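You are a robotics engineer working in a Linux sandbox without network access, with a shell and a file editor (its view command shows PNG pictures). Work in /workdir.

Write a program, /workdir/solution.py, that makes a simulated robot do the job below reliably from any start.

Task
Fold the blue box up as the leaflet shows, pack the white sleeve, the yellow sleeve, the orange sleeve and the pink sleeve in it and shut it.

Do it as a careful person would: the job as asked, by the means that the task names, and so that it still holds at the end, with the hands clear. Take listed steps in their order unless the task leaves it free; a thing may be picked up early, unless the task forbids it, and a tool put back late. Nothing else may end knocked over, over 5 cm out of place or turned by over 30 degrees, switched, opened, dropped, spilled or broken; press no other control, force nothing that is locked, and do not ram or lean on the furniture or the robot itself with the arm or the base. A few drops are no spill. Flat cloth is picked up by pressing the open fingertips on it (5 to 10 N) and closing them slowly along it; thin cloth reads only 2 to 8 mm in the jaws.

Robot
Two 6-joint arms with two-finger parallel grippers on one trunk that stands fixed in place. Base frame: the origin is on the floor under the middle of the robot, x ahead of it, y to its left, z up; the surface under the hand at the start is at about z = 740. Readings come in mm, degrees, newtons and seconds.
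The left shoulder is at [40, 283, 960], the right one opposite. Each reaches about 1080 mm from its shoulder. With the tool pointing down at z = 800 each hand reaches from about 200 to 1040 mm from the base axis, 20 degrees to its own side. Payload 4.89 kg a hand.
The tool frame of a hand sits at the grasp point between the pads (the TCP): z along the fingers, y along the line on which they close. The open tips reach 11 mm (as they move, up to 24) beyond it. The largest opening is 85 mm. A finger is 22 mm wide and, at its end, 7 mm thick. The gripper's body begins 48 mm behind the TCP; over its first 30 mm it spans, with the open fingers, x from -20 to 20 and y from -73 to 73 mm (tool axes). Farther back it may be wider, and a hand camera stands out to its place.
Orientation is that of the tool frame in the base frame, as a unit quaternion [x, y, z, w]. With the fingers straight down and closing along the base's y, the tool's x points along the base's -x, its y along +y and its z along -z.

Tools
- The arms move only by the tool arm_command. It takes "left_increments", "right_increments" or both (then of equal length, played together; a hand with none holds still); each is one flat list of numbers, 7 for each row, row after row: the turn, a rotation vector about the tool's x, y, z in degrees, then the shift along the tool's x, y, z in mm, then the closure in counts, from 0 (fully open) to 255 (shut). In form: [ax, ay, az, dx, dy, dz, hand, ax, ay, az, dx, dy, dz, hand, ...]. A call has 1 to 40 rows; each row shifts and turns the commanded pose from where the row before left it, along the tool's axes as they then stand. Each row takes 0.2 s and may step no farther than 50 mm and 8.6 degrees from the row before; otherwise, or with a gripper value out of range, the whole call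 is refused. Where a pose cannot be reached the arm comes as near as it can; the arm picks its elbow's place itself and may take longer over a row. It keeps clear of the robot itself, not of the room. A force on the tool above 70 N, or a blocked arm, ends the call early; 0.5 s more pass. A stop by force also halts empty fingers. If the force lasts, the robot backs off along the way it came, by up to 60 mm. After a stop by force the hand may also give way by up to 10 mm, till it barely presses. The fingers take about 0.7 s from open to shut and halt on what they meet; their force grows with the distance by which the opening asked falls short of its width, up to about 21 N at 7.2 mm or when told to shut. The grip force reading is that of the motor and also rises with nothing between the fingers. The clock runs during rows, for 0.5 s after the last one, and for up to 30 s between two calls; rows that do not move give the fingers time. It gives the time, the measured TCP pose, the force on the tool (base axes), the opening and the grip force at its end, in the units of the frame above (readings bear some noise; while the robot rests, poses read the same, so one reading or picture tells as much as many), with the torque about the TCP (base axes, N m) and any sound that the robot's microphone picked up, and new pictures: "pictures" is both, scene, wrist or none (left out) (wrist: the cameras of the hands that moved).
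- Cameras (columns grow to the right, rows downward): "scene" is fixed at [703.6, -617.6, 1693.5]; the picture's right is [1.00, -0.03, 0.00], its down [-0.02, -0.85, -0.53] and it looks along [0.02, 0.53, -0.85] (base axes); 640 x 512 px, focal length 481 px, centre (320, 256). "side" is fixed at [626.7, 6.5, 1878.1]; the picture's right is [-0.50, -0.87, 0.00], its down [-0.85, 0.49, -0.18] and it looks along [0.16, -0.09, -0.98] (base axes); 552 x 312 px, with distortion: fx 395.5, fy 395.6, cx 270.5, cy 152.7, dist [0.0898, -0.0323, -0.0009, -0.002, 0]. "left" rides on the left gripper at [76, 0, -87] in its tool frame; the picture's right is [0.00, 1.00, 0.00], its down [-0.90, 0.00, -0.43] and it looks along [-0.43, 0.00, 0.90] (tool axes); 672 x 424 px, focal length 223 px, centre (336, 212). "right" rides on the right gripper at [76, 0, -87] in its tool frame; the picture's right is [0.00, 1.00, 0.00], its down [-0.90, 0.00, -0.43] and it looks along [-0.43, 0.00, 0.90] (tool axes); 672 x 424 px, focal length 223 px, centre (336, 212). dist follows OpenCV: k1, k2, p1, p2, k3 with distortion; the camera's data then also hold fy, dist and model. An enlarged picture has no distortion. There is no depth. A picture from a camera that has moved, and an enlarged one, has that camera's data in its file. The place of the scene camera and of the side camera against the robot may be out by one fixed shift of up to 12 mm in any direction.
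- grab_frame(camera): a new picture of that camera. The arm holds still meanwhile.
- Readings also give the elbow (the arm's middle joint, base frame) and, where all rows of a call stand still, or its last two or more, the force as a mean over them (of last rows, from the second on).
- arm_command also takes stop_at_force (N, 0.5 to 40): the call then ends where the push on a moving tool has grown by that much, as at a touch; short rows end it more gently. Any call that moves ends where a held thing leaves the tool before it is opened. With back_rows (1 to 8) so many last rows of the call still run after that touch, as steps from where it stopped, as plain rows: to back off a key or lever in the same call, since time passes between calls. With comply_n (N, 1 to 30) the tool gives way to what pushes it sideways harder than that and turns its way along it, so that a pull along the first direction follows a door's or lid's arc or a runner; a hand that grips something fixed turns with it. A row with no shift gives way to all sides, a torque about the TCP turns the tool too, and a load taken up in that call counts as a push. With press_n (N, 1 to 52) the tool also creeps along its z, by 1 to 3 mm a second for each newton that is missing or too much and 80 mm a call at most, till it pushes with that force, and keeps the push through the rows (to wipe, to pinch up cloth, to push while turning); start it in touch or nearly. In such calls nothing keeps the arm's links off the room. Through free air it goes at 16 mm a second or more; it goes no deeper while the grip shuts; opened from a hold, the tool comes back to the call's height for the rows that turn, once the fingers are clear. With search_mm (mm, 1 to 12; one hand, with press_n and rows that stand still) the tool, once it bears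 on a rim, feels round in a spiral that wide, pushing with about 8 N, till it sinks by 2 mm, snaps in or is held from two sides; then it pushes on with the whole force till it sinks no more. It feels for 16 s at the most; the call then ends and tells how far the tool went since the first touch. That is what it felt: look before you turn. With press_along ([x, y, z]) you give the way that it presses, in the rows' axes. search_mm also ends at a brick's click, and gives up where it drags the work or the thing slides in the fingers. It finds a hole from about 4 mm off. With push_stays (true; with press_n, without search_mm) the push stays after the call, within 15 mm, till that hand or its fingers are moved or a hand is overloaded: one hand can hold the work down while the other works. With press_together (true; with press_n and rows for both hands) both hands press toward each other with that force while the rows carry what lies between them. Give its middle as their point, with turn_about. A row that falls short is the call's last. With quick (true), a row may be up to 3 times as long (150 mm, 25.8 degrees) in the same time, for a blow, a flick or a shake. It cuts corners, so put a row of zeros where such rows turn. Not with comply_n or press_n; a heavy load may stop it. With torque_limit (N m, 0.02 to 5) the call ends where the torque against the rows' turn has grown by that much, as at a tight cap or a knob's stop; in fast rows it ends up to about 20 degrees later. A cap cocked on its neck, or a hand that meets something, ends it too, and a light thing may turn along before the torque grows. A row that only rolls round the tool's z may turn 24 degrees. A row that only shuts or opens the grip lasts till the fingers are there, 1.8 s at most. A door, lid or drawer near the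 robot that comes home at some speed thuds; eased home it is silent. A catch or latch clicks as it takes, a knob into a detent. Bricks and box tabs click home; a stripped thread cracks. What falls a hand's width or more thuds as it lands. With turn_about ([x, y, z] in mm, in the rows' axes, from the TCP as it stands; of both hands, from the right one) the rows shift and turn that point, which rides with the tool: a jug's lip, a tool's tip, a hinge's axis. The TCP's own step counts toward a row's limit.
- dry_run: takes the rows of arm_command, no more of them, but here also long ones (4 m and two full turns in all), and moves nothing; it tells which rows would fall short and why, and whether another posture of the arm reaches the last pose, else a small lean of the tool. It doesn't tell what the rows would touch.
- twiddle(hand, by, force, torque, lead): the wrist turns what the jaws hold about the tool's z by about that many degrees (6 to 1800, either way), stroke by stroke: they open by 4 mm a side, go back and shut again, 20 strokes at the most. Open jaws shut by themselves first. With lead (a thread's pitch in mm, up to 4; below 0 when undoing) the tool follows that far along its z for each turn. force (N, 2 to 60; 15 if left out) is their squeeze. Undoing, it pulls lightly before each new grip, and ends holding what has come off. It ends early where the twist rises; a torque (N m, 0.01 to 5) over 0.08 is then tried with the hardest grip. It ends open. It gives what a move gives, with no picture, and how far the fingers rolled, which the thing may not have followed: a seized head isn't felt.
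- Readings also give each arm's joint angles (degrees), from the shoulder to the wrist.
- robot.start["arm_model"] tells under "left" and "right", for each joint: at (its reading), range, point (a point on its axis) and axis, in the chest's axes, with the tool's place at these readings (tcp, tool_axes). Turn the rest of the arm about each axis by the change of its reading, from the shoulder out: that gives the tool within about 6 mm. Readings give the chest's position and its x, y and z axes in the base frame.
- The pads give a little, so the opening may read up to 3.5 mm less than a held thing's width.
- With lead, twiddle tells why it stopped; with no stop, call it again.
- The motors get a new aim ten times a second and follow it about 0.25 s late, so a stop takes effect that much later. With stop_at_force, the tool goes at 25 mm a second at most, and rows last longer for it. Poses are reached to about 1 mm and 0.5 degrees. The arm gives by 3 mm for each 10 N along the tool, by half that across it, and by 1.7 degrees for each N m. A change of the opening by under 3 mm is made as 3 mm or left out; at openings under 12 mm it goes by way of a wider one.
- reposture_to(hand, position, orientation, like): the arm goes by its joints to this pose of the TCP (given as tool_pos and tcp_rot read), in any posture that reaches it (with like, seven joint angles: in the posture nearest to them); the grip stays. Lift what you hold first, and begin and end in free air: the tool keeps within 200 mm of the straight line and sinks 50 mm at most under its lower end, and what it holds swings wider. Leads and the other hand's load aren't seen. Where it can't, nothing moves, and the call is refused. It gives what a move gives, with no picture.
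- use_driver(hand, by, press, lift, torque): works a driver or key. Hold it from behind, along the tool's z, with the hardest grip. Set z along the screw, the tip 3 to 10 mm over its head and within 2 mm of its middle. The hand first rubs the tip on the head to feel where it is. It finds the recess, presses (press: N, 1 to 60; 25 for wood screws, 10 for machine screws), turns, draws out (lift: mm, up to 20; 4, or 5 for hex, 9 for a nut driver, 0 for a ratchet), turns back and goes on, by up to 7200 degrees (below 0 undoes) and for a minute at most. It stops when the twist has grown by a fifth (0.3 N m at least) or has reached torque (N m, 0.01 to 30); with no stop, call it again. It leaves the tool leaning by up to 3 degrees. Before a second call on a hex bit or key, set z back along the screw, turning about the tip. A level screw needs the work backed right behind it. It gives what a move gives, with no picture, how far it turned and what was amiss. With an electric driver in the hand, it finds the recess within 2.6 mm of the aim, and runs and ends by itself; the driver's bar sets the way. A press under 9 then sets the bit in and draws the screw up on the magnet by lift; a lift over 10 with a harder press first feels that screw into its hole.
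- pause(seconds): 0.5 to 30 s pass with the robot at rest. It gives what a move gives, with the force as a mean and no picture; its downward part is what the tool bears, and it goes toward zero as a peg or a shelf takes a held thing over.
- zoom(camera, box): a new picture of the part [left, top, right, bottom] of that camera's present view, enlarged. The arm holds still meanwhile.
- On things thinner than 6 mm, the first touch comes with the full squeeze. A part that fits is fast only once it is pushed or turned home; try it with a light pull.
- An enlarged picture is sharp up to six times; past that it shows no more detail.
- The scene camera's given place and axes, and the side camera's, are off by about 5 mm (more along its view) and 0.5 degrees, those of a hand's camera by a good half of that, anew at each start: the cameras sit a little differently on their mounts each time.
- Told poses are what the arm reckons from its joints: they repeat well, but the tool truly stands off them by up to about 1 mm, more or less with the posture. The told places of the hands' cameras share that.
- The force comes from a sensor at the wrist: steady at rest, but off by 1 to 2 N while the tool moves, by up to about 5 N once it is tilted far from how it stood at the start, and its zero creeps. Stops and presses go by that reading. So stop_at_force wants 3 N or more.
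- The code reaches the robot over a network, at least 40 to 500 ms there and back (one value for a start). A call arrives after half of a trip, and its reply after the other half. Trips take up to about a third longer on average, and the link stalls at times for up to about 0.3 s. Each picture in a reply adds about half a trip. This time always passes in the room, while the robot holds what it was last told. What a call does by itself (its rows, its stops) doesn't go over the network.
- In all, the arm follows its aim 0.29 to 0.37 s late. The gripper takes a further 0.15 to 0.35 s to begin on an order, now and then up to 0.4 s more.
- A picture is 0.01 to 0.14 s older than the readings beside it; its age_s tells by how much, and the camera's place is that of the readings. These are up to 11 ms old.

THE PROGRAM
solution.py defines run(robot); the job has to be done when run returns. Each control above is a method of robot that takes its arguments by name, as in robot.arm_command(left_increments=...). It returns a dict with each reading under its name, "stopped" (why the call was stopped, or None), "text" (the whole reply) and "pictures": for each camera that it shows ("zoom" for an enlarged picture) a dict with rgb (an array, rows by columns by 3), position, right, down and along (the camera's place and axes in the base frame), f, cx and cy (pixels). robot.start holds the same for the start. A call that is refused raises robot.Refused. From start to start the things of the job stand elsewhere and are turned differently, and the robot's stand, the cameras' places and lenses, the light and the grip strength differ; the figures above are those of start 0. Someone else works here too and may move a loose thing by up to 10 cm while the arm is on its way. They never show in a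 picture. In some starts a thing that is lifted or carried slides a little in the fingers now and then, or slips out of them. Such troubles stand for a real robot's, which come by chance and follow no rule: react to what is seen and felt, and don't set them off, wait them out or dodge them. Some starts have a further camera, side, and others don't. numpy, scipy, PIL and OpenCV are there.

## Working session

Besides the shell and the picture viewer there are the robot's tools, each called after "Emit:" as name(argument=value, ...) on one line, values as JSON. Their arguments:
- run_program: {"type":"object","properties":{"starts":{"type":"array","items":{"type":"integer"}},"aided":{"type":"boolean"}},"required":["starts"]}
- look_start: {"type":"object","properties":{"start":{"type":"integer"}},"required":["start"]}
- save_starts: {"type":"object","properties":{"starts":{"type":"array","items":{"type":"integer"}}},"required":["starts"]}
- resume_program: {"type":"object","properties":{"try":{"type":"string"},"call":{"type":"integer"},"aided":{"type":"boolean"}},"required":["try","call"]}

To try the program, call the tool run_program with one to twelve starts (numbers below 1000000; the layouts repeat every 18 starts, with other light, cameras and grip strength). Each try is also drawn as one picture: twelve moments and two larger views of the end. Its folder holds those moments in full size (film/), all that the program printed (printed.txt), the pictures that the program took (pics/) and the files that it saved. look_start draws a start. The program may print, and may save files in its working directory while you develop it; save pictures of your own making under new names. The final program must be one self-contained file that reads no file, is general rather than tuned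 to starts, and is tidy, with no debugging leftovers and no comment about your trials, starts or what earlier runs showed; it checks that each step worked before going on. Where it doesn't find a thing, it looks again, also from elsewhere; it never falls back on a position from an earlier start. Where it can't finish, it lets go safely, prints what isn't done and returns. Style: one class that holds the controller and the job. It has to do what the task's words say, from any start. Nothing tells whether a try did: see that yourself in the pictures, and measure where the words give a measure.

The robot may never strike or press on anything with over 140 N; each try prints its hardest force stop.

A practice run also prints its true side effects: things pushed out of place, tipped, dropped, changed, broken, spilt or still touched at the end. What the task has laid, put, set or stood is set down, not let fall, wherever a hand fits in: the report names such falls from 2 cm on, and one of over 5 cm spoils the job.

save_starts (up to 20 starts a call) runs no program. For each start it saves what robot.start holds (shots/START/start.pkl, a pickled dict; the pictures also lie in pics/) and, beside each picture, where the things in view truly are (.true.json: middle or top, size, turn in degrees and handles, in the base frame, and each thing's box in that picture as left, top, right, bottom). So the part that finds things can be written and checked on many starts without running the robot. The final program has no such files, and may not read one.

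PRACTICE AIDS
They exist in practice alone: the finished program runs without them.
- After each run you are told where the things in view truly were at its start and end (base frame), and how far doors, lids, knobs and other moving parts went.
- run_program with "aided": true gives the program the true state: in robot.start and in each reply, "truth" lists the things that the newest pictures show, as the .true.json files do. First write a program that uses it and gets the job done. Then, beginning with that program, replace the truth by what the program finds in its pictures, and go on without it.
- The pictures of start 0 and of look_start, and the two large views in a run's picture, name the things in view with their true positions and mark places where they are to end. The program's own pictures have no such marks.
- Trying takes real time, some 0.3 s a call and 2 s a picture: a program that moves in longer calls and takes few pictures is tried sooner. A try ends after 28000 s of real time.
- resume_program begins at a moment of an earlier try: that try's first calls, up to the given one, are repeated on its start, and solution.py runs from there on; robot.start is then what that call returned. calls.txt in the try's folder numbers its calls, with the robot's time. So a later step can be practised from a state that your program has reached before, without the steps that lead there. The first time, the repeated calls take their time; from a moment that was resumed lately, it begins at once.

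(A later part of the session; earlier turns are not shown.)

```bash
cd /workdir && cat dev/lib.py
```

```text
import numpy as np, json, pickle, re
from scipy.spatial.transform import Rotation as Rot
np.set_printoptions(precision=1,suppress=True,linewidth=200)
A=lambda *a: np.array(a[0] if len(a)==1 else a,float)
def unit(v): v=A(v); return v/np.linalg.norm(v)
def frame(R,p):
    T=np.eye(4); T[:3,:3]=R; T[:3,3]=p; return T
def rot(axis,deg): return Rot.from_rotvec(unit(axis)*np.radians(deg)).as_matrix()
def aim(z,x):
    z=unit(z); x=A(x); x=unit(x-z*(x@z)); return np.column_stack([x,np.cross(z,x),z])
def reach(w): return np.sqrt(57.5**2-(w/2-5.7)**2)-33
def counts(w): return float(np.clip(round((85.2-w)/85.2*255),0,255))
def tip(p,z=(0,0,-1),x=(-1,0,0),w=0,off=(0,0)):
    R=aim(z,x); return frame(R,A(p)-R@A(off[0],off[1],reach(w)))
UP=A(0,0,1)
PANELS={'front':('base',(0,-78.3),(0,-1)),'back':('base',(0,78.3),(0,1)),'lid':('back',(0,140.5),(0,1)),'flap':('lid',(0,294.9),(0,1))}
SHORT={'front wall':'front','back wall':'back','lid':'lid','tuck flap':'flap'}
PIV={'front':(0,-78.3),'back':(0,78.3),'outerL':(-113.2,0),'outerR':(113.2,0)}
for k,g,n in(('L',-1,'left'),('R',1,'right')):
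    PANELS.update({'fear'+k:('front',(111*g,-110),(g,0)),'bear'+k:('back',(111*g,110),(g,0)),'outer'+k:('base',(113.2*g,0),(g,0)),'top'+k:('outer'+k,(175.2*g,0),(g,0)),'inner'+k:('top'+k,(180.1*g,0),(g,0)),'wing'+k:('lid',(105*g,217),(g,0))})
    SHORT.update({n+' front ear':'fear'+k,n+' back ear':'bear'+k,n+' outer wall':'outer'+k,n+' wall top':'top'+k,n+' inner wall':'inner'+k,n+' lid wing':'wing'+k})
def fold(ang):
    F={'base':frame(np.eye(3),(0,0,.75))}
    for n,(par,h,e) in PANELS.items():
        R=rot(np.cross(A(*e,0),UP),ang.get(n,0)); h=A(*h,0); F[n]=F[par]@frame(R,h-R@h)
    return F
def poke(panel,spot,ang,R,depth=0,gap=0):
    T=fold(ang)[panel]; p=T[:3,:3]@A(*spot,0)+T[:3,3]; n=-T[:3,2]; b=-R[:,2]
    if depth:
        g=b-n*max(0,b@n); p=p-depth*unit(g)
    p=p+n*(.75+gap+11*abs(R[:,0]@n)+7*abs(R[:,1]@n))
    return frame(R,p+b*reach(0))
class Dev:
    def __init__(s,robot):
        s.r=robot; s.n=0; s.ang={}; s.grip={}; s.cmd={}; s.truth={}; s.take(robot.start)
        for h in('left','right'):
            s.cmd[h]=s.pose[h].copy(); w=s.last[h+'_grip_width']; s.grip[h]=0. if w>84 else (255. if w<3 else counts(w))
        s.B=np.eye(4)
        m=robot.start.get('arm_model') or pickle.load(open('/workdir/shots/12/start.pkl','rb'))['arm_model']
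        s.arm={h:Arm(m[h],A(0,0,960)) for h in m}
    def take(s,r):
        s.last=r; s.pose={h:frame(Rot.from_quat(r[h+'_tcp_rot']).as_matrix(),r[h+'_tool_pos']) for h in('left','right')}
        if r.get('truth'): s.truth={t['name']:t for t in r['truth']}
        for l in r['text'].split('\n'):
            if not re.match(r'(left_|right_|chest|time_s|(left|right) joints allow|stopped in row \d+ .* as much as was asked)',l): print('   !',r['time_s'],l[:300])
        return r
    def gap(s,tag=''):
        c=[s.arm[h].capsules(A(s.last[h+'_joint angles'])[[0,1,3,4,5,6]],s.last[h+'_grip_width']) for h in('left','right')]
        print(tag,'gap',gap(*c),'off',[round(float(np.linalg.norm(s.pose[h][:3,3]-s.cmd[h][:3,3])),1) for h in s.cmd])
    def box(s):
        b=s.truth['blue box']; X=[(0,0)]; Y=[b['centre'][:2]]
        for n,t in s.truth.items():
            if 'now' in t: s.ang[SHORT[n[9:]]]=t['now']
        F=fold(s.ang)
        for n,t in s.truth.items():
            if 'now' in t and SHORT[n[9:]] in PIV:
                k=SHORT[n[9:]]; X.append(PIV[k]); Y.append(t['pivot'][:2])
        X=A(X); Y=A(Y); a=np.radians(b['yaw'])
        if len(X)>2:
            x=X-X.mean(0); y=Y-Y.mean(0); a2=np.arctan2((x[:,0]*y[:,1]-x[:,1]*y[:,0]).sum(),(x*y).sum())
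            a+=np.clip((a2-a+np.pi)%(2*np.pi)-np.pi,-.0087,.0087)
        R=rot((0,0,1),np.degrees(a)); s.B=frame(R,[*(Y-X@R[:2,:2].T).mean(0),740]); return s.B
    def angles(s,tag=''):
        b=s.truth.get('blue box',{})
        print(tag,'|',b.get('centre'),b.get('yaw'),b.get('tilt'),' '.join(f'{SHORT[n[9:]]}={t["now"]:.0f}' for n,t in sorted(s.truth.items()) if 'now' in t and abs(t['now'])>1),'| t',s.last['time_s'],'n',s.n)
    def look(s,tag='',cam='side'):
        r=s.r.grab_frame(camera=cam); s.n+=1
        if r.get('truth'): s.truth={t['name']:t for t in r['truth']}
        s.angles(tag)
    def say(s,tag,hands=('left','right')):
        Bi=np.linalg.inv(s.B); r=s.last
        print(tag,'t',r['time_s'],*[f"{h[0]} tip {(Bi@s.pose[h]@A(0,0,reach(r[h+'_grip_width']),1))[:3]} F {Bi[:3,:3]@r[h+'_contact_force']} w {r[h+'_grip_width']}" for h in hands],r['stopped'] or '')
    def move(s,left=None,right=None,step=30,turn=7,gl=None,gr=None,wait=0,**kw):
        P={h:(list(p) if isinstance(p,list) else [p]) for h,p in(('left',left),('right',right)) if p is not None}
        for h,g in(('left',gl),('right',gr)):
            if g is not None:
                s.grip[h]=float(g); P.setdefault(h,[s.cmd[h]])
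        n=max(map(len,P.values())); rows={h:[] for h in P}; cur={h:s.cmd[h] for h in P}
        for i in range(n):
            tg={h:P[h][min(i,len(P[h])-1)] for h in P}
            rv={h:Rot.from_matrix(cur[h][:3,:3].T@tg[h][:3,:3]).as_rotvec() for h in P}
            k=int(max(1,*[np.ceil(max(np.linalg.norm(tg[h][:3,3]-cur[h][:3,3])/step,np.degrees(np.linalg.norm(rv[h]))/turn)-1e-6) for h in P]))
            for h in P:
                for j in range(1,k+1):
                    rows[h].append(frame(cur[h][:3,:3]@Rot.from_rotvec(rv[h]*j/k).as_matrix(),cur[h][:3,3]+(tg[h][:3,3]-cur[h][:3,3])*j/k))
            cur=tg
        for h in P: rows[h]+=[rows[h][-1]]*wait
        N=len(rows[h])
        for a in range(0,N,40):
            args={}
            for h in P:
                L=[]; c=s.cmd[h]
                for T in rows[h][a:a+40]:
                    D=np.linalg.inv(c)@T; c=T
                    L+=[*np.degrees(Rot.from_matrix(D[:3,:3]).as_rotvec()),*D[:3,3],s.grip[h]]
                args[h+'_increments']=[float(v) for v in L]; s.cmd[h]=c
            k2=dict(kw)
            if a+40<N: k2.pop('pictures',None)
            r=s.take(s.r.arm_command(**args,**k2)); s.n+=1
            if r['stopped'] or 'press_n' in kw or 'out of reach' in r['text']:
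                for h in P: s.cmd[h]=s.pose[h].copy()
            if r['stopped']: break
        return r
    def t(s,*a,**k): return s.B@tip(*a,**k)
    def shift(s,h,d):
        T=s.cmd[h].copy(); T[:3,3]+=s.B[:3,:3]@A(d); return T
```

```bash
cd /workdir && cat dev/kin.py dev/steps.py dev/x.py dev/mk.sh dev/mock.py; ls runs
```

```text
class Arm:
    def __init__(s,m,chest):
        k=[0,1,3,4,5,6]
        s.q0=A(m['at'])[k]; s.lim=A(m['range'])[k]; s.p=A(m['point'])[k]+chest; s.a=A([unit(a) for a in A(m['axis'])[k]])
        s.T0=frame(Rot.from_matrix(A(m['tool_axes']).T).as_matrix(),A(m['tcp'])+chest)
    def chain(s,q):
        T=np.eye(4); P=[];Ax=[]
        for i in range(6):
            P.append(T[:3,:3]@s.p[i]+T[:3,3]); Ax.append(T[:3,:3]@s.a[i])
            R=rot(s.a[i],q[i]-s.q0[i]); T=T@frame(R,s.p[i]-R@s.p[i])
        return T@s.T0,A(P),A(Ax)
    def ik(s,G,q=None):
        q=(s.q0 if q is None else q).copy()
        for it in range(100):
            T,P,Ax=s.chain(q)
            e=np.r_[G[:3,3]-T[:3,3],200*Rot.from_matrix(G[:3,:3]@T[:3,:3].T).as_rotvec()]
            if np.linalg.norm(e)<.05: break
            J=np.vstack([np.cross(Ax,T[:3,3]-P).T,200*Ax.T])
            d=np.degrees(np.linalg.solve(J.T@J+25*np.eye(6),J.T@e)); q+=d*min(1,12/np.abs(d).max())
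        return q,np.linalg.norm(e)
    def margin(s,q): return np.minimum(q-s.lim[:,0],s.lim[:,1]-q)
    def capsules(s,q,w=85):
        T,P,Ax=s.chain(q); z=T[:3,2]; x=T[:3,0]; y=T[:3,1]; p=T[:3,3]
        n=unit(P[4]-P[3]); W=p-242*z; m=unit(W-P[4])
        return {'upper':(P[1],P[2]+131*n,52),'elbow':(P[2],P[2]+140*n,56),'fore':(P[2],P[3],40),'w1':(P[3]-20*n,P[4],41),'w2':(P[4]-20*m,W,41),
         'w3':(W-20*z,p-95*z,41),'palm':(p-60*z-55*y,p-60*z+55*y,20),'cam':(p+76*x-99*z-10*y,p+76*x-99*z+10*y,26),
         'f1':(p-25*z+(w/2+18)*y,p+(reach(w)-8)*z+(w/2+3)*y,12),'f2':(p-25*z-(w/2+18)*y,p+(reach(w)-8)*z-(w/2+3)*y,12)}
def segd(a,b,c,d):
    t=np.linspace(0,1,25)[:,None]; X=a+(b-a)*t; k=np.clip((X-c)@(d-c)/((d-c)@(d-c)),0,1)
    return np.linalg.norm(X-c-k[:,None]*(d-c),axis=1).min()
def gap(c1,c2):
    return min((round(float(segd(*a[:2],*b[:2])-a[2]-b[2])),n,m) for n,a in c1.items() for m,b in c2.items())
def lean(du,dv,cam): return aim((-du,-dv,-1),cam)
def at(p,R,w=0): return frame(R,A(p)-R[:,2]*reach(w))
def span(a,b,d=7): return np.linspace(a,b,int(np.ceil(abs(b-a)/d))+1)
SG={'left':-1,'right':1}; OT={'left':'right','right':'left'}; K={'left':'L','right':'R'}
class Job(Dev):
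    def go(s,h,P,w=None,**k):
        P=P if isinstance(P,list) else [P]
        return s.move(**{h:[s.B@p for p in P],'g'+h[0]:None if w is None else counts(w)},**k)
    def here(s,h): return np.linalg.inv(s.B)@s.cmd[h]
    def off(s,T,d): T=T.copy(); T[:3,3]+=A(d); return T
    def fly(s,h,T,w=None,z=150,**k):
        c=s.here(h); a=s.off(c,(0,0,max(0,z-c[2,3]))); b=s.off(T,(0,0,max(0,z-T[2,3])))
        return s.go(h,[a,b,T],w,step=40,**k)
    def away(s,h,z=200):
        g=SG[h]; s.fly(h,at((330*g,-60,z),lean(.3*g,0,(0,-1,0))),z=z)
    def hold(s,h,p,R,w,z=150,push=7):
        T=at((*p,1.5+11*abs(R[2,0])+7*abs(R[2,1])),R,w)
        s.fly(h,s.off(T,(0,0,6)),w,z=z); s.go(h,s.off(T,(0,0,-push)),step=4)
    def note(s,tag,h=None):
        s.box(); s.angles(tag+(' F'+str(s.B[:3,:3].T@s.last[h+'_contact_force']) if h else ''))
    def both(s,f,w=None,**k):
        P={h:f(SG[h]) for h in SG}; P={h:[s.B@p for p in (v if isinstance(v,list) else [v])] for h,v in P.items()}
        g=None if w is None else counts(w)
        return s.move(**P,gl=g,gr=g,**k)
    def drag(s,x,y,push=10):
        s.box(); B0=s.B.copy(); B1=frame(rot(UP,-90),(x,y,740)); yaw0=np.degrees(np.arctan2(B0[1,0],B0[0,0]))
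        def P(g,f,z):
            B=frame(rot(UP,yaw0+f*(-90-yaw0)),B0[:3,3]+f*(B1[:3,3]-B0[:3,3]))
            return at((B@A(145*g,45,4.6+z,1))[:3],lean(0,-.3*g,(-1,0,0)))
        s.B=np.eye(4)
        if s.cmd['left'][2,3]>800 or s.cmd['right'][2,3]>800: s.both(lambda g:P(g,0,100),0,step=40)
        s.both(lambda g:P(g,0,6),0); s.both(lambda g:P(g,0,-push),step=4)
        s.both(lambda g:[P(g,f,-push) for f in np.linspace(0,1,7)[1:]],step=12); s.note('dragged','left')
        s.B=np.eye(4); s.both(lambda g:P(g,1,12),step=10)
    def crease_back(s):
        s.box(); s.hold('left',(-60,115),lean(-.6,0,(-1,0,0)),0)
        R=lean(.0,-.47,(0,-1,0))
        def P(a,back=0):
            H=A(0,78.3,.75)
            Q=frame(rot((-1,0,0),a),H)@frame(np.eye(3),-H)
            return s.off(Q@poke('front',(70,-140.5),{'front':0},Q[:3,:3].T@R,20),(0,-back,0))
        s.fly('right',s.off(P(0),(0,-25,-6)),0)
        s.go('right',[s.off(P(0),(0,0,-6))]+[P(a) for a in span(0,55,3)]); s.note('base up','right')
        s.go('right',[P(a,max(0,36-a)*1.3) for a in span(55,14,3)]); s.note('base down','right')
        s.go('right',s.off(s.here('right'),(0,-20,0)))
        s.go('left',s.off(s.here('left'),(0,0,15)),step=3); s.note('released')
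    def first_walls(s):
        s.hold('left',(-50,10),lean(-.6,0,(-1,0,0)),50,z=110); s.note('base held')
        R=lean(0,-.47,(0,-1,0)); P=lambda a:poke('front',(50,-140.5),{'front':a},R,20)
        s.go('right',[s.off(P(0),(0,-40,-6)),s.off(P(0),(0,0,-6))]+[P(a) for a in span(0,90)]); s.note('front 90','right')
        s.go('right',[P(a) for a in span(90,30,15)]); s.note('front')
        R=lean(1.2,.25,(1,0,0)); R=aim(R[:,2],(0,1,0)); R=lean(1.2,.25,(1,0,0)); P=lambda a:poke('lid',(157,215),{'back':a},R,20)
        s.fly('right',s.off(P(12),(45,0,0)),z=120)
        s.go('right',[P(a) for a in span(12,100,5)]); s.note('back 100','right')
        s.go('right',[P(a) for a in span(100,35,10)]); s.note('back')
    def second_walls(s):
        s.hold('left',(-212,20),lean(-.5,0,(-1,0,0)),85,z=60); s.note('side held')
        R=lean(1.2,.25,(1,0,0)); P=lambda a:poke('lid',(157,215),{'back':a},R,20+max(0,a-90)*.6)
        s.go('right',[P(a) for a in span(35,152,5)]); s.note('back 146','right')
        s.r.pause(seconds=3); s.n+=1
        s.go('right',[P(a) for a in span(152,62,8)]); s.note('back')
        s.go('right',s.off(s.here('right'),(100,0,0)))
        R=lean(0,-.6,(0,-1,0)); P=lambda a:poke('front',(30,-140.5),{'front':a},R,15)
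        s.go('right',s.off(s.here('right'),(0,-250,0)))
        s.fly('right',P(30),z=110)
        s.go('right',[P(a) for a in span(30,146,7)]); s.note('front 146','right')
        s.r.pause(seconds=3); s.n+=1
        s.go('right',[P(a) for a in span(146,62,10)]); s.note('front')
def run(robot):
    s=Job(robot); s.box()
    s.drag(480+48,90); s.drag(480+48,90); s.note('off')
    s.crease_back(); s.first_walls(); s.second_walls()
def mock(s):
    s.crease_back(); s.first_walls(); s.second_walls()
#!/bin/bash
cd /workdir; cat dev/lib.py dev/kin.py dev/steps.py dev/x.py > solution.py
import sys
src=open('/workdir/solution.py').read(); exec(src)
class Mock:
    def __init__(s,edge):
        st=pickle.load(open('/workdir/shots/12/start.pkl','rb')); s.st=st; s.edge=edge
        s.arm={h:Arm(st['arm_model'][h],A(0,0,960)) for h in('left','right')}
        s.q={h:s.arm[h].q0.copy() for h in s.arm}; s.T={h:s.arm[h].T0.copy() for h in s.arm}; s.w={h:85. for h in s.arm}; s.t=0; s.start=s.reply(); s.start['arm_model']=st['arm_model']; s.n=0
    def reply(s):
        r={'time_s':round(s.t,1),'stopped':None,'text':'time_s'}
        for h in s.arm:
            r[h+'_tool_pos']=s.T[h][:3,3].copy(); r[h+'_tcp_rot']=Rot.from_matrix(s.T[h][:3,:3]).as_quat(); r[h+'_grip_width']=s.w[h]
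            r[h+'_contact_force']=r[h+'_mean force']=np.zeros(3); r[h+'_joint angles']=np.insert(s.q[h],2,0)
        return r
    def pause(s,seconds): s.t+=seconds; return s.reply()
    def grab_frame(s,camera): return s.reply()
    def zoom(s,**k): return s.reply()
    def arm_command(s,left_increments=None,right_increments=None,**k):
        s.n+=1; inc={h:A(v).reshape(-1,7) for h,v in(('left',left_increments),('right',right_increments)) if v is not None}; W={}
        def warn(key,val):
            if key not in W or val<W[key]: W[key]=val
        for i in range(len(next(iter(inc.values())))):
            s.t+=.2
            for h in inc:
                r=inc[h][i]; s.T[h]=s.T[h]@frame(Rot.from_rotvec(np.radians(r[:3])).as_matrix(),r[3:6]); s.w[h]=85.2*(1-r[6]/255)
                s.q[h],e=s.arm[h].ik(s.T[h],s.q[h]); m=s.arm[h].margin(s.q[h])
                if e>1: warn(h+' noreach',-round(e))
                if m.min()<14: warn(f'{h} j{np.argmin(m)}',round(m.min()))
                if abs(np.sin(np.radians(s.q[h][4])))<.3: warn(h+' wrist sing',round(abs(s.q[h][4])))
            C={h:s.arm[h].capsules(s.q[h],s.w[h]) for h in s.arm}; g=gap(C['left'],C['right'])
            if g[0]<20: warn(f'gap {g[1:]}',g[0])
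            for h in inc:
                for n,(a,b,r) in C[h].items():
                    for p in(a,b):
                        d=np.hypot(max(0,s.edge-p[0]),max(0,p[2]-740))-r
                        if n[0]!='f' or n=='fore':
                            if d<15: warn(f'{h} {n} table',round(d))
                        if p[0]+r>s.edge+540 and p[2]-r<1050: warn(f'{h} {n} leaflet',round(s.edge+560-p[0]-r))
                        if n in('w1','w2','w3','cam') and p[0]-r<170: warn(f'{h} {n} trunk',round(p[0]-r))
        s.t+=.7
        if W:
            f=sys._getframe()
            while f and f.f_code.co_name in('arm_command','move','go','fly','hold','away','both'): f=f.f_back
            print('   ?',f.f_code.co_name,src.split('\n')[f.f_lineno-1].strip()[:70],W)
        return s.reply()
for e in (430,530):
    print('EDGE',e); m=Mock(e); s=Job(m); s.edge=e; s.box=lambda:s.B; s.angles=lambda t='':None
    s.B=frame(rot(UP,-90),(e+48,0,740)); mock(s); print('time',m.t)
002_start0
003_start8
004_start12
005_start12
006_start12
007_start12
008_start12
009_start12
010_start9
011_start9
```

View /workdir/dev/leaf.png

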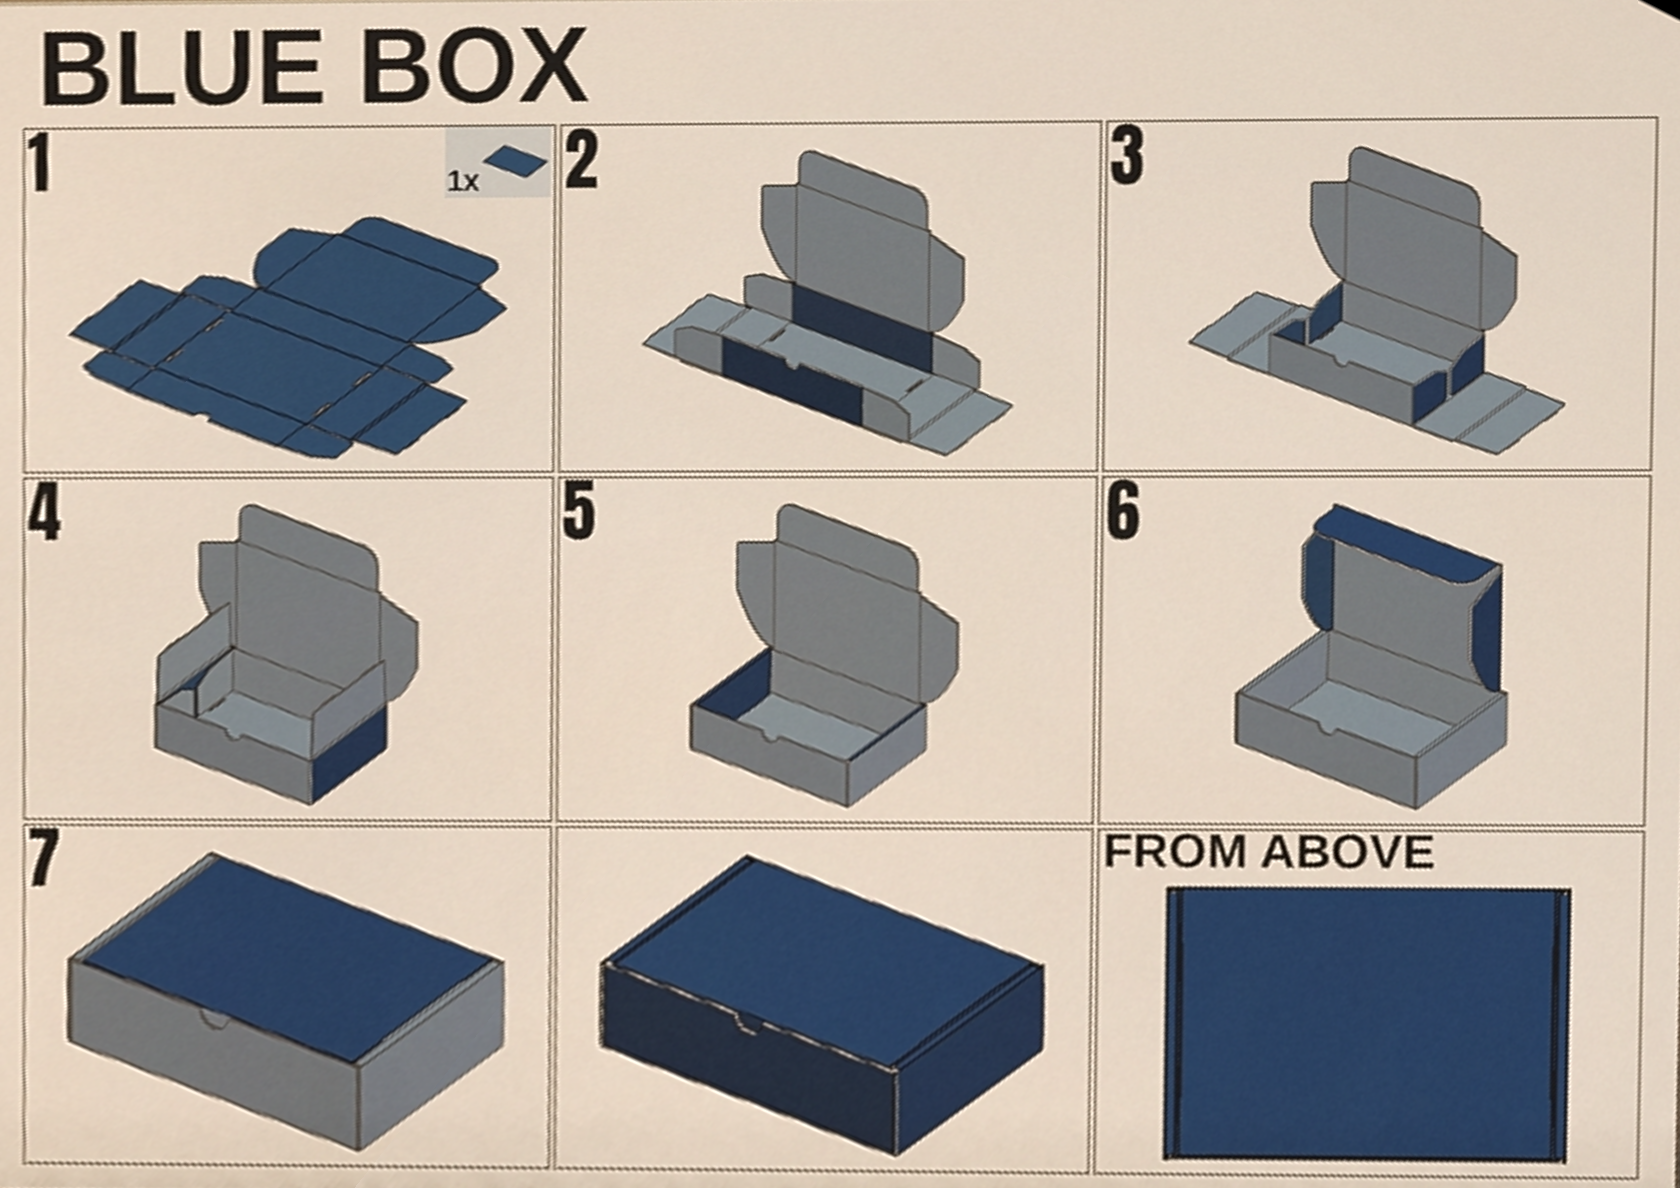

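View /workdir/dev/rect.png

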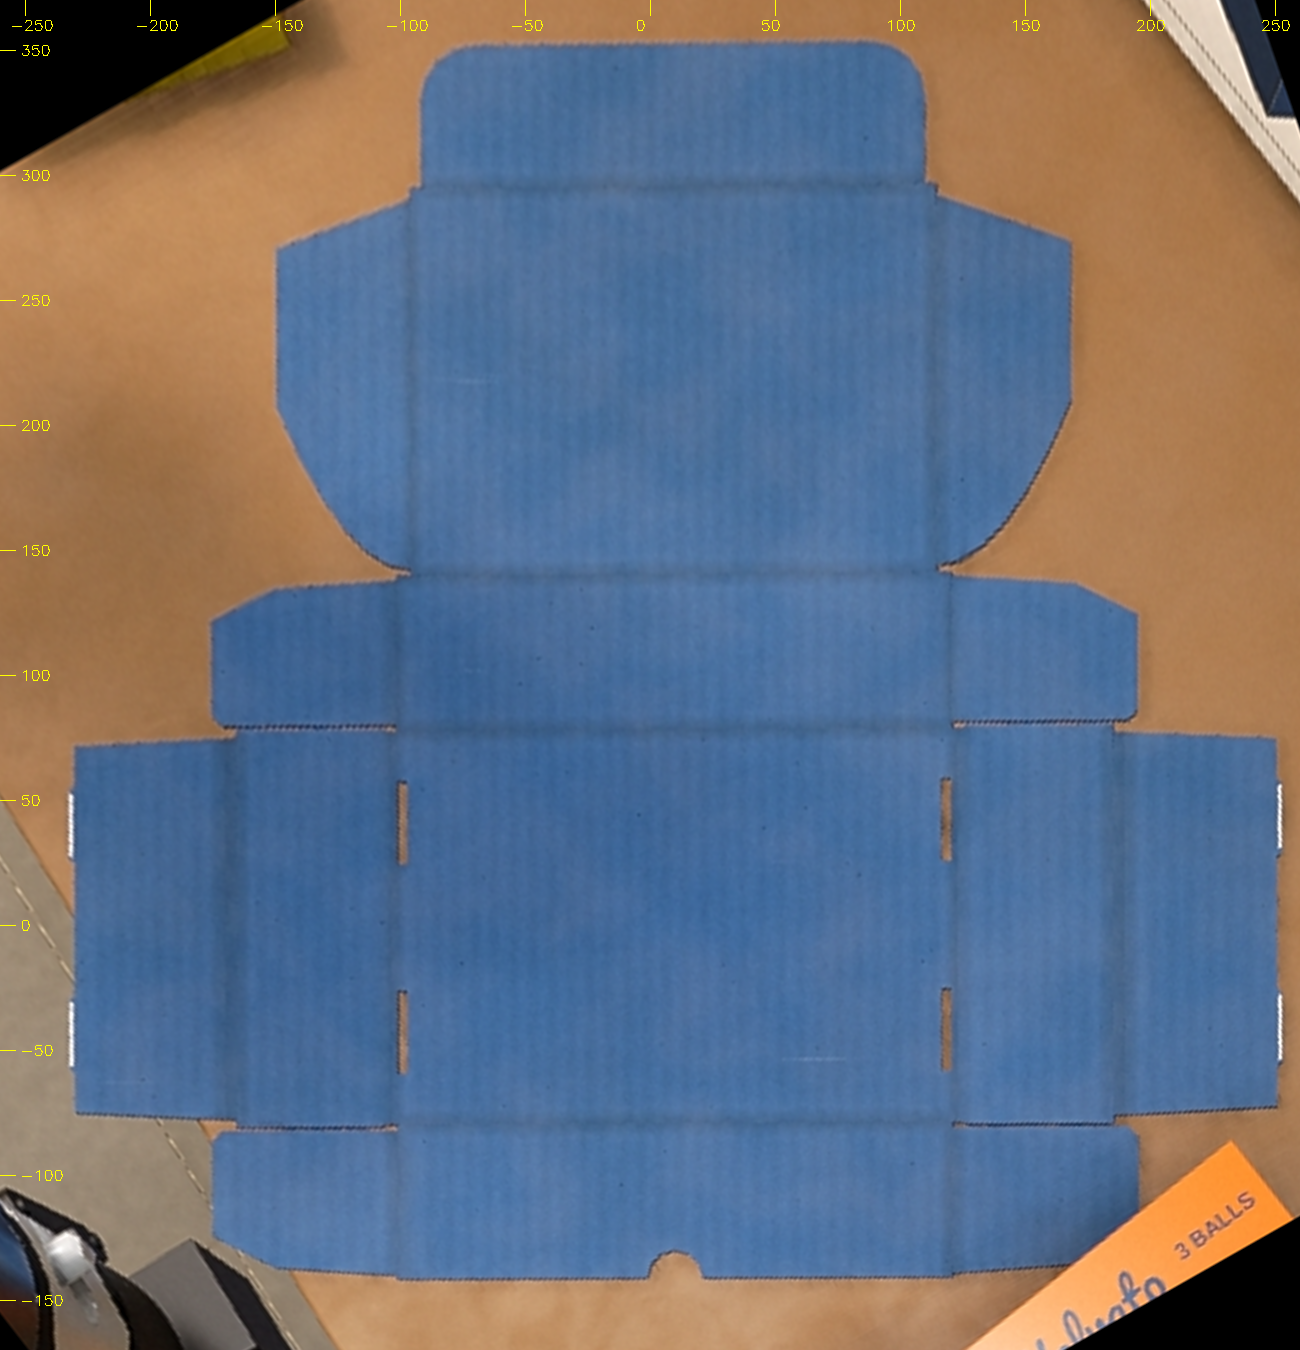

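```bash
cd /workdir && sed -i 's/R=lean(1.2,.25,(1,0,0)); R=aim(R\[:,2\],(0,1,0)); R=lean(1.2,.25,(1,0,0)); P/R=lean(1.2,.25,(-1,0,0)); P/; s/R=lean(1.2,.25,(1,0,0))/R=lean(1.2,.25,(-1,0,0))/' dev/steps.py && dev/mk.sh && python3 dev/mock.py; sed -i 's/R=lean(1.2,.25,(-1,0,0))/R=lean(1.2,.25,(0,-1,0))/' dev/steps.py && dev/mk.sh && python3 dev/mock.py
```

```text
EDGE 430
   ? crease_back s.fly('right',s.off(P(0),(0,-25,-6)),0) {'right w1 trunk': 101, 'right w2 trunk': 88, 'right w3 trunk': 158}
   ? crease_back s.go('right',[s.off(P(0),(0,0,-6))]+[P(a) for a in span(0,55,3)]); s.n {'right w1 trunk': 123, 'right w2 trunk': 109}
   ? crease_back s.go('right',[P(a,max(0,36-a)*1.3) for a in span(55,14,3)]); s.note('b {'right w2 trunk': 89, 'right w1 trunk': 102, 'right w3 trunk': 159}
   ? crease_back s.go('right',s.off(s.here('right'),(0,-20,0))) {'right w1 trunk': 85, 'right w2 trunk': 72, 'right w3 trunk': 139, 'right cam trunk': 155}
   ? first_walls s.go('right',[s.off(P(0),(0,-40,-6)),s.off(P(0),(0,0,-6))]+[P(a) for a {'right w1 trunk': 87, 'right w2 trunk': 74, 'right w3 trunk': 141, 'right cam trunk': 156}
   ? first_walls s.go('right',[P(a) for a in span(90,30,15)]); s.note('front') {'right w1 trunk': 129, 'right w2 trunk': 115}
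   ? first_walls s.fly('right',s.off(P(12),(45,0,0)),z=120) {'right w1 trunk': 129, 'right w2 trunk': 115}
   ? second_walls s.fly('right',P(30),z=110) {'right w2 trunk': 99, 'right w1 trunk': 110, 'right w3 trunk': 160}
   ? second_walls s.go('right',[P(a) for a in span(30,146,7)]); s.note('front 146','righ {'right w1 trunk': 110, 'right w2 trunk': 99, 'right w3 trunk': 160}
   ? second_walls s.go('right',[P(a) for a in span(146,62,10)]); s.note('front') {'right w2 trunk': 115, 'right w1 trunk': 127}
time 77.30000000000041
EDGE 530
   ? crease_back s.go('right',s.off(s.here('right'),(0,-20,0))) {'right w2 trunk': 159}
   ? first_walls s.go('right',[s.off(P(0),(0,-40,-6)),s.off(P(0),(0,0,-6))]+[P(a) for a {'right w2 trunk': 161}
time 77.1000000000004
EDGE 430
   ? crease_back s.fly('right',s.off(P(0),(0,-25,-6)),0) {'right w1 trunk': 101, 'right w2 trunk': 88, 'right w3 trunk': 158}
   ? crease_back s.go('right',[s.off(P(0),(0,0,-6))]+[P(a) for a in span(0,55,3)]); s.n {'right w1 trunk': 123, 'right w2 trunk': 109}
   ? crease_back s.go('right',[P(a,max(0,36-a)*1.3) for a in span(55,14,3)]); s.note('b {'right w2 trunk': 89, 'right w1 trunk': 102, 'right w3 trunk': 159}
   ? crease_back s.go('right',s.off(s.here('right'),(0,-20,0))) {'right w1 trunk': 85, 'right w2 trunk': 72, 'right w3 trunk': 139, 'right cam trunk': 155}
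   ? first_walls s.go('right',[s.off(P(0),(0,-40,-6)),s.off(P(0),(0,0,-6))]+[P(a) for a {'right w1 trunk': 87, 'right w2 trunk': 74, 'right w3 trunk': 141, 'right cam trunk': 156}
   ? first_walls s.go('right',[P(a) for a in span(90,30,15)]); s.note('front') {'right w1 trunk': 129, 'right w2 trunk': 115}
   ? first_walls s.fly('right',s.off(P(12),(45,0,0)),z=120) {'right w1 trunk': 129, 'right w2 trunk': 115, 'right palm table': -2}
   ? first_walls s.go('right',[P(a) for a in span(12,100,5)]); s.note('back 100','right {'right palm table': -2}
   ? second_walls s.fly('right',P(30),z=110) {'right j2': 11, 'right w2 trunk': 98, 'right w1 trunk': 110, 'right w3 trunk': 160}
   ? second_walls s.go('right',[P(a) for a in span(30,146,7)]); s.note('front 146','righ {'right w1 trunk': 110, 'right w2 trunk': 99, 'right w3 trunk': 160}
   ? second_walls s.go('right',[P(a) for a in span(146,62,10)]); s.note('front') {'right w2 trunk': 115, 'right w1 trunk': 127}
time 74.10000000000036
EDGE 530
   ? crease_back s.go('right',s.off(s.here('right'),(0,-20,0))) {'right w2 trunk': 159}
   ? first_walls s.go('right',[s.off(P(0),(0,-40,-6)),s.off(P(0),(0,0,-6))]+[P(a) for a {'right w2 trunk': 161}
   ? first_walls s.fly('right',s.off(P(12),(45,0,0)),z=120) {'right palm table': -2}
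   ? first_walls s.go('right',[P(a) for a in span(12,100,5)]); s.note('back 100','right {'right palm table': -2}
time 73.90000000000036
```

```bash
cd /workdir && sed -i 's/R=lean(1.2,.25,(0,-1,0))/R=lean(1.2,.25,(-1,0,0))/' dev/steps.py && dev/mk.sh
```

```text
(no output)
```

Emit:
run_program(starts=[9], aided=true)

```text
start 9: the program ran to its end; ended at 99 s after 34 calls; force stops 0; side effects: dozen box left inner is still touched; picture: runs/012_start9/film.png
truly, at the start (base frame, mm): blue box middle [679.0, 78.0, 741.0], turned -73.0 degrees; white sleeve middle [864.0, 447.0, 762.0], turned -123.0 degrees; blue box inside top [683.0, 79.0, 742.0], turned -73.0 degrees; yellow sleeve middle [688.0, 434.0, 762.0], turned -12.0 degrees; orange sleeve middle [734.0, -260.0, 762.0], turned -132.0 degrees; pink sleeve middle [576.0, -350.0, 762.0], turned -8.0 degrees; blue box right front ear middle [618.0, -93.0, 741.0], turned to -0.0 degrees (shut 90.0, open 0.0); blue box front wall middle [574.0, 47.0, 741.0], turned to 0.0 degrees (shut 90.0, open 0.0); blue box left inner wall middle [619.0, 280.0, 741.0], turned to 0.0 degrees (shut 90.0, open 0.0); blue box right wall top middle [730.0, -92.0, 741.0], turned to 0.0 degrees (shut 90.0, open 0.0); blue box right outer wall middle [720.0, -60.0, 741.0], turned to 0.0 degrees (shut 90.0, open 0.0); blue box right inner wall middle [739.0, -124.0, 741.0], turned to 0.0 degrees (shut 90.0, open 0.0); blue box left wall top middle [628.0, 249.0, 741.0], turned to 0.0 degrees (shut 90.0, open 0.0); blue box left front ear middle [533.0, 188.0, 741.0], turned to -0.0 degrees (shut 90.0, open 0.0); blue box left outer wall middle [638.0, 217.0, 741.0], turned to 0.0 degrees (shut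 90.0, open 0.0); blue box left back ear middle [740.0, 250.0, 741.0], turned to 0.0 degrees (shut 90.0, open 0.0)
truly, at the end (base frame, mm): blue box middle [544.0, 89.0, 741.0], turned -85.0 degrees; white sleeve middle [864.0, 447.0, 762.0], turned -123.0 degrees; blue box inside top [548.0, 90.0, 742.0], turned -85.0 degrees; yellow sleeve middle [688.0, 434.0, 762.0], turned -12.0 degrees; orange sleeve middle [734.0, -254.0, 762.0], turned -132.0 degrees; pink sleeve middle [576.0, -350.0, 762.0], turned -8.0 degrees; blue box left inner wall middle [525.0, 299.0, 741.0], turned to 0.2 degrees (shut 90.0, open 0.0); blue box left wall top middle [528.0, 266.0, 741.0], turned to -0.2 degrees (shut 90.0, open 0.0); blue box front wall middle [438.0, 80.0, 755.0], turned to 27.0 degrees (shut 90.0, open 0.0); blue box left outer wall middle [531.0, 233.0, 741.0], turned to -0.0 degrees (shut 90.0, open 0.0); blue box left back ear middle [618.0, 243.0, 769.0], turned to -0.9 degrees (shut 90.0, open 0.0); blue box right front ear middle [452.0, -66.0, 754.0], turned to -0.0 degrees (shut 90.0, open 0.0); blue box left front ear middle [427.0, 226.0, 754.0], turned to -0.0 degrees (shut 90.0, open 0.0); blue box right outer wall middle [557.0, -55.0, 741.0], turned to 0.0 degrees (shut 90.0, open 0.0); blue box left lid wing middle [649.0, 228.0, 879.0], turned to 0.2 degrees (shut 90.0, open 0.0); blue box right wall top middle [559.0, -88.0, 741.0], turned to 0.4 degrees (shut 90.0, open 0.0)
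truly, parts that move: blue box right front ear turns from 90 (shut) to 0 (open) degrees: -0 at the start, -0 to -0 on the way, -0 at the end; blue box front wall turns from 90 (shut) to 0 (open) degrees: 0 at the start, 0 to 87.4 on the way, 27 at the end; blue box left inner wall turns from 90 (shut) to 0 (open) degrees: 0 at the start, 0 to 0.3 on the way, 0.2 at the end; blue box right wall top turns from 90 (shut) to 0 (open) degrees: 0 at the start, 0 to 0.5 on the way, 0.4 at the end; blue box right outer wall turns from 90 (shut) to 0 (open) degrees: 0 at the start, 0 to 0.5 on the way, 0 at the end; blue box right inner wall turns from 90 (shut) to 0 (open) degrees: 0 at the start, 0 to 0 on the way, -0 at the end; blue box left wall top turns from 90 (shut) to 0 (open) degrees: 0 at the start, -0.3 to 0.5 on the way, -0.2 at the end; blue box left front ear turns from 90 (shut) to 0 (open) degrees: -0 at the start, -0 to -0 on the way, -0 at the end
dragged F[-1.6  7.2 15.2] | [545.0, 86.0, 741.0] -85.0 0  | t 10.0 n 4
dragged F[-1.6  3.1 15.8] | [533.0, 88.0, 741.0] -88.0 0  | t 16.1 n 8
off | [532.0, 89.0, 741.0] -89.0 0  | t 17.5 n 9
base up F[ 0.1 -0.9  0.5] | [565.0, 89.0, 804.0] -88.0 53 back=53 front=4 | t 32.1 n 13
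base down F[0.  0.2 1.5] | [539.0, 87.0, 766.0] -87.0 18 back=18 front=13 | t 36.1 n 14
released | [538.0, 87.0, 765.0] -87.0 18 back=18 front=13 | t 38.9 n 16
base held | [535.0, 87.0, 741.0] -87.0 0 back=16 front=13 | t 42.7 n 18
front 90 F[-0.9 -2.2  0.1] | [535.0, 87.0, 741.0] -87.0 0 back=16 front=87 | t 47.3 n 19
front | [535.0, 87.0, 741.0] -87.0 0 back=16 front=43 | t 49.1 n 20
back 100 F[ 1.4  2.2 -2.6] | [535.0, 87.0, 741.0] -87.0 0 back=85 front=42 lid=9 wingR=32 | t 59.7 n 22
back | [535.0, 87.0, 741.0] -87.0 0 back=33 front=42 wingR=13 | t 62.1 n 23
side held | [534.0, 88.0, 741.0] -87.0 0 back=33 wingR=13 | t 65.9 n 25
back 146 F[ 2.4  1.8 -0.1] | [534.0, 88.0, 741.0] -87.0 0 bearL=-4 lid=15 bearR=-4 wingR=15 | t 71.7 n 26
back | [534.0, 88.0, 741.0] -87.0 0 back=76 lid=1 wingR=14 | t 78.7 n 28
front 146 F[-0.1 -1.   1.1] | [544.0, 89.0, 741.0] -85.0 0 back=74 front=27 | t 92.3 n 32
front | [544.0, 89.0, 741.0] -85.0 0 front=27 | t 98.7 n 34
```

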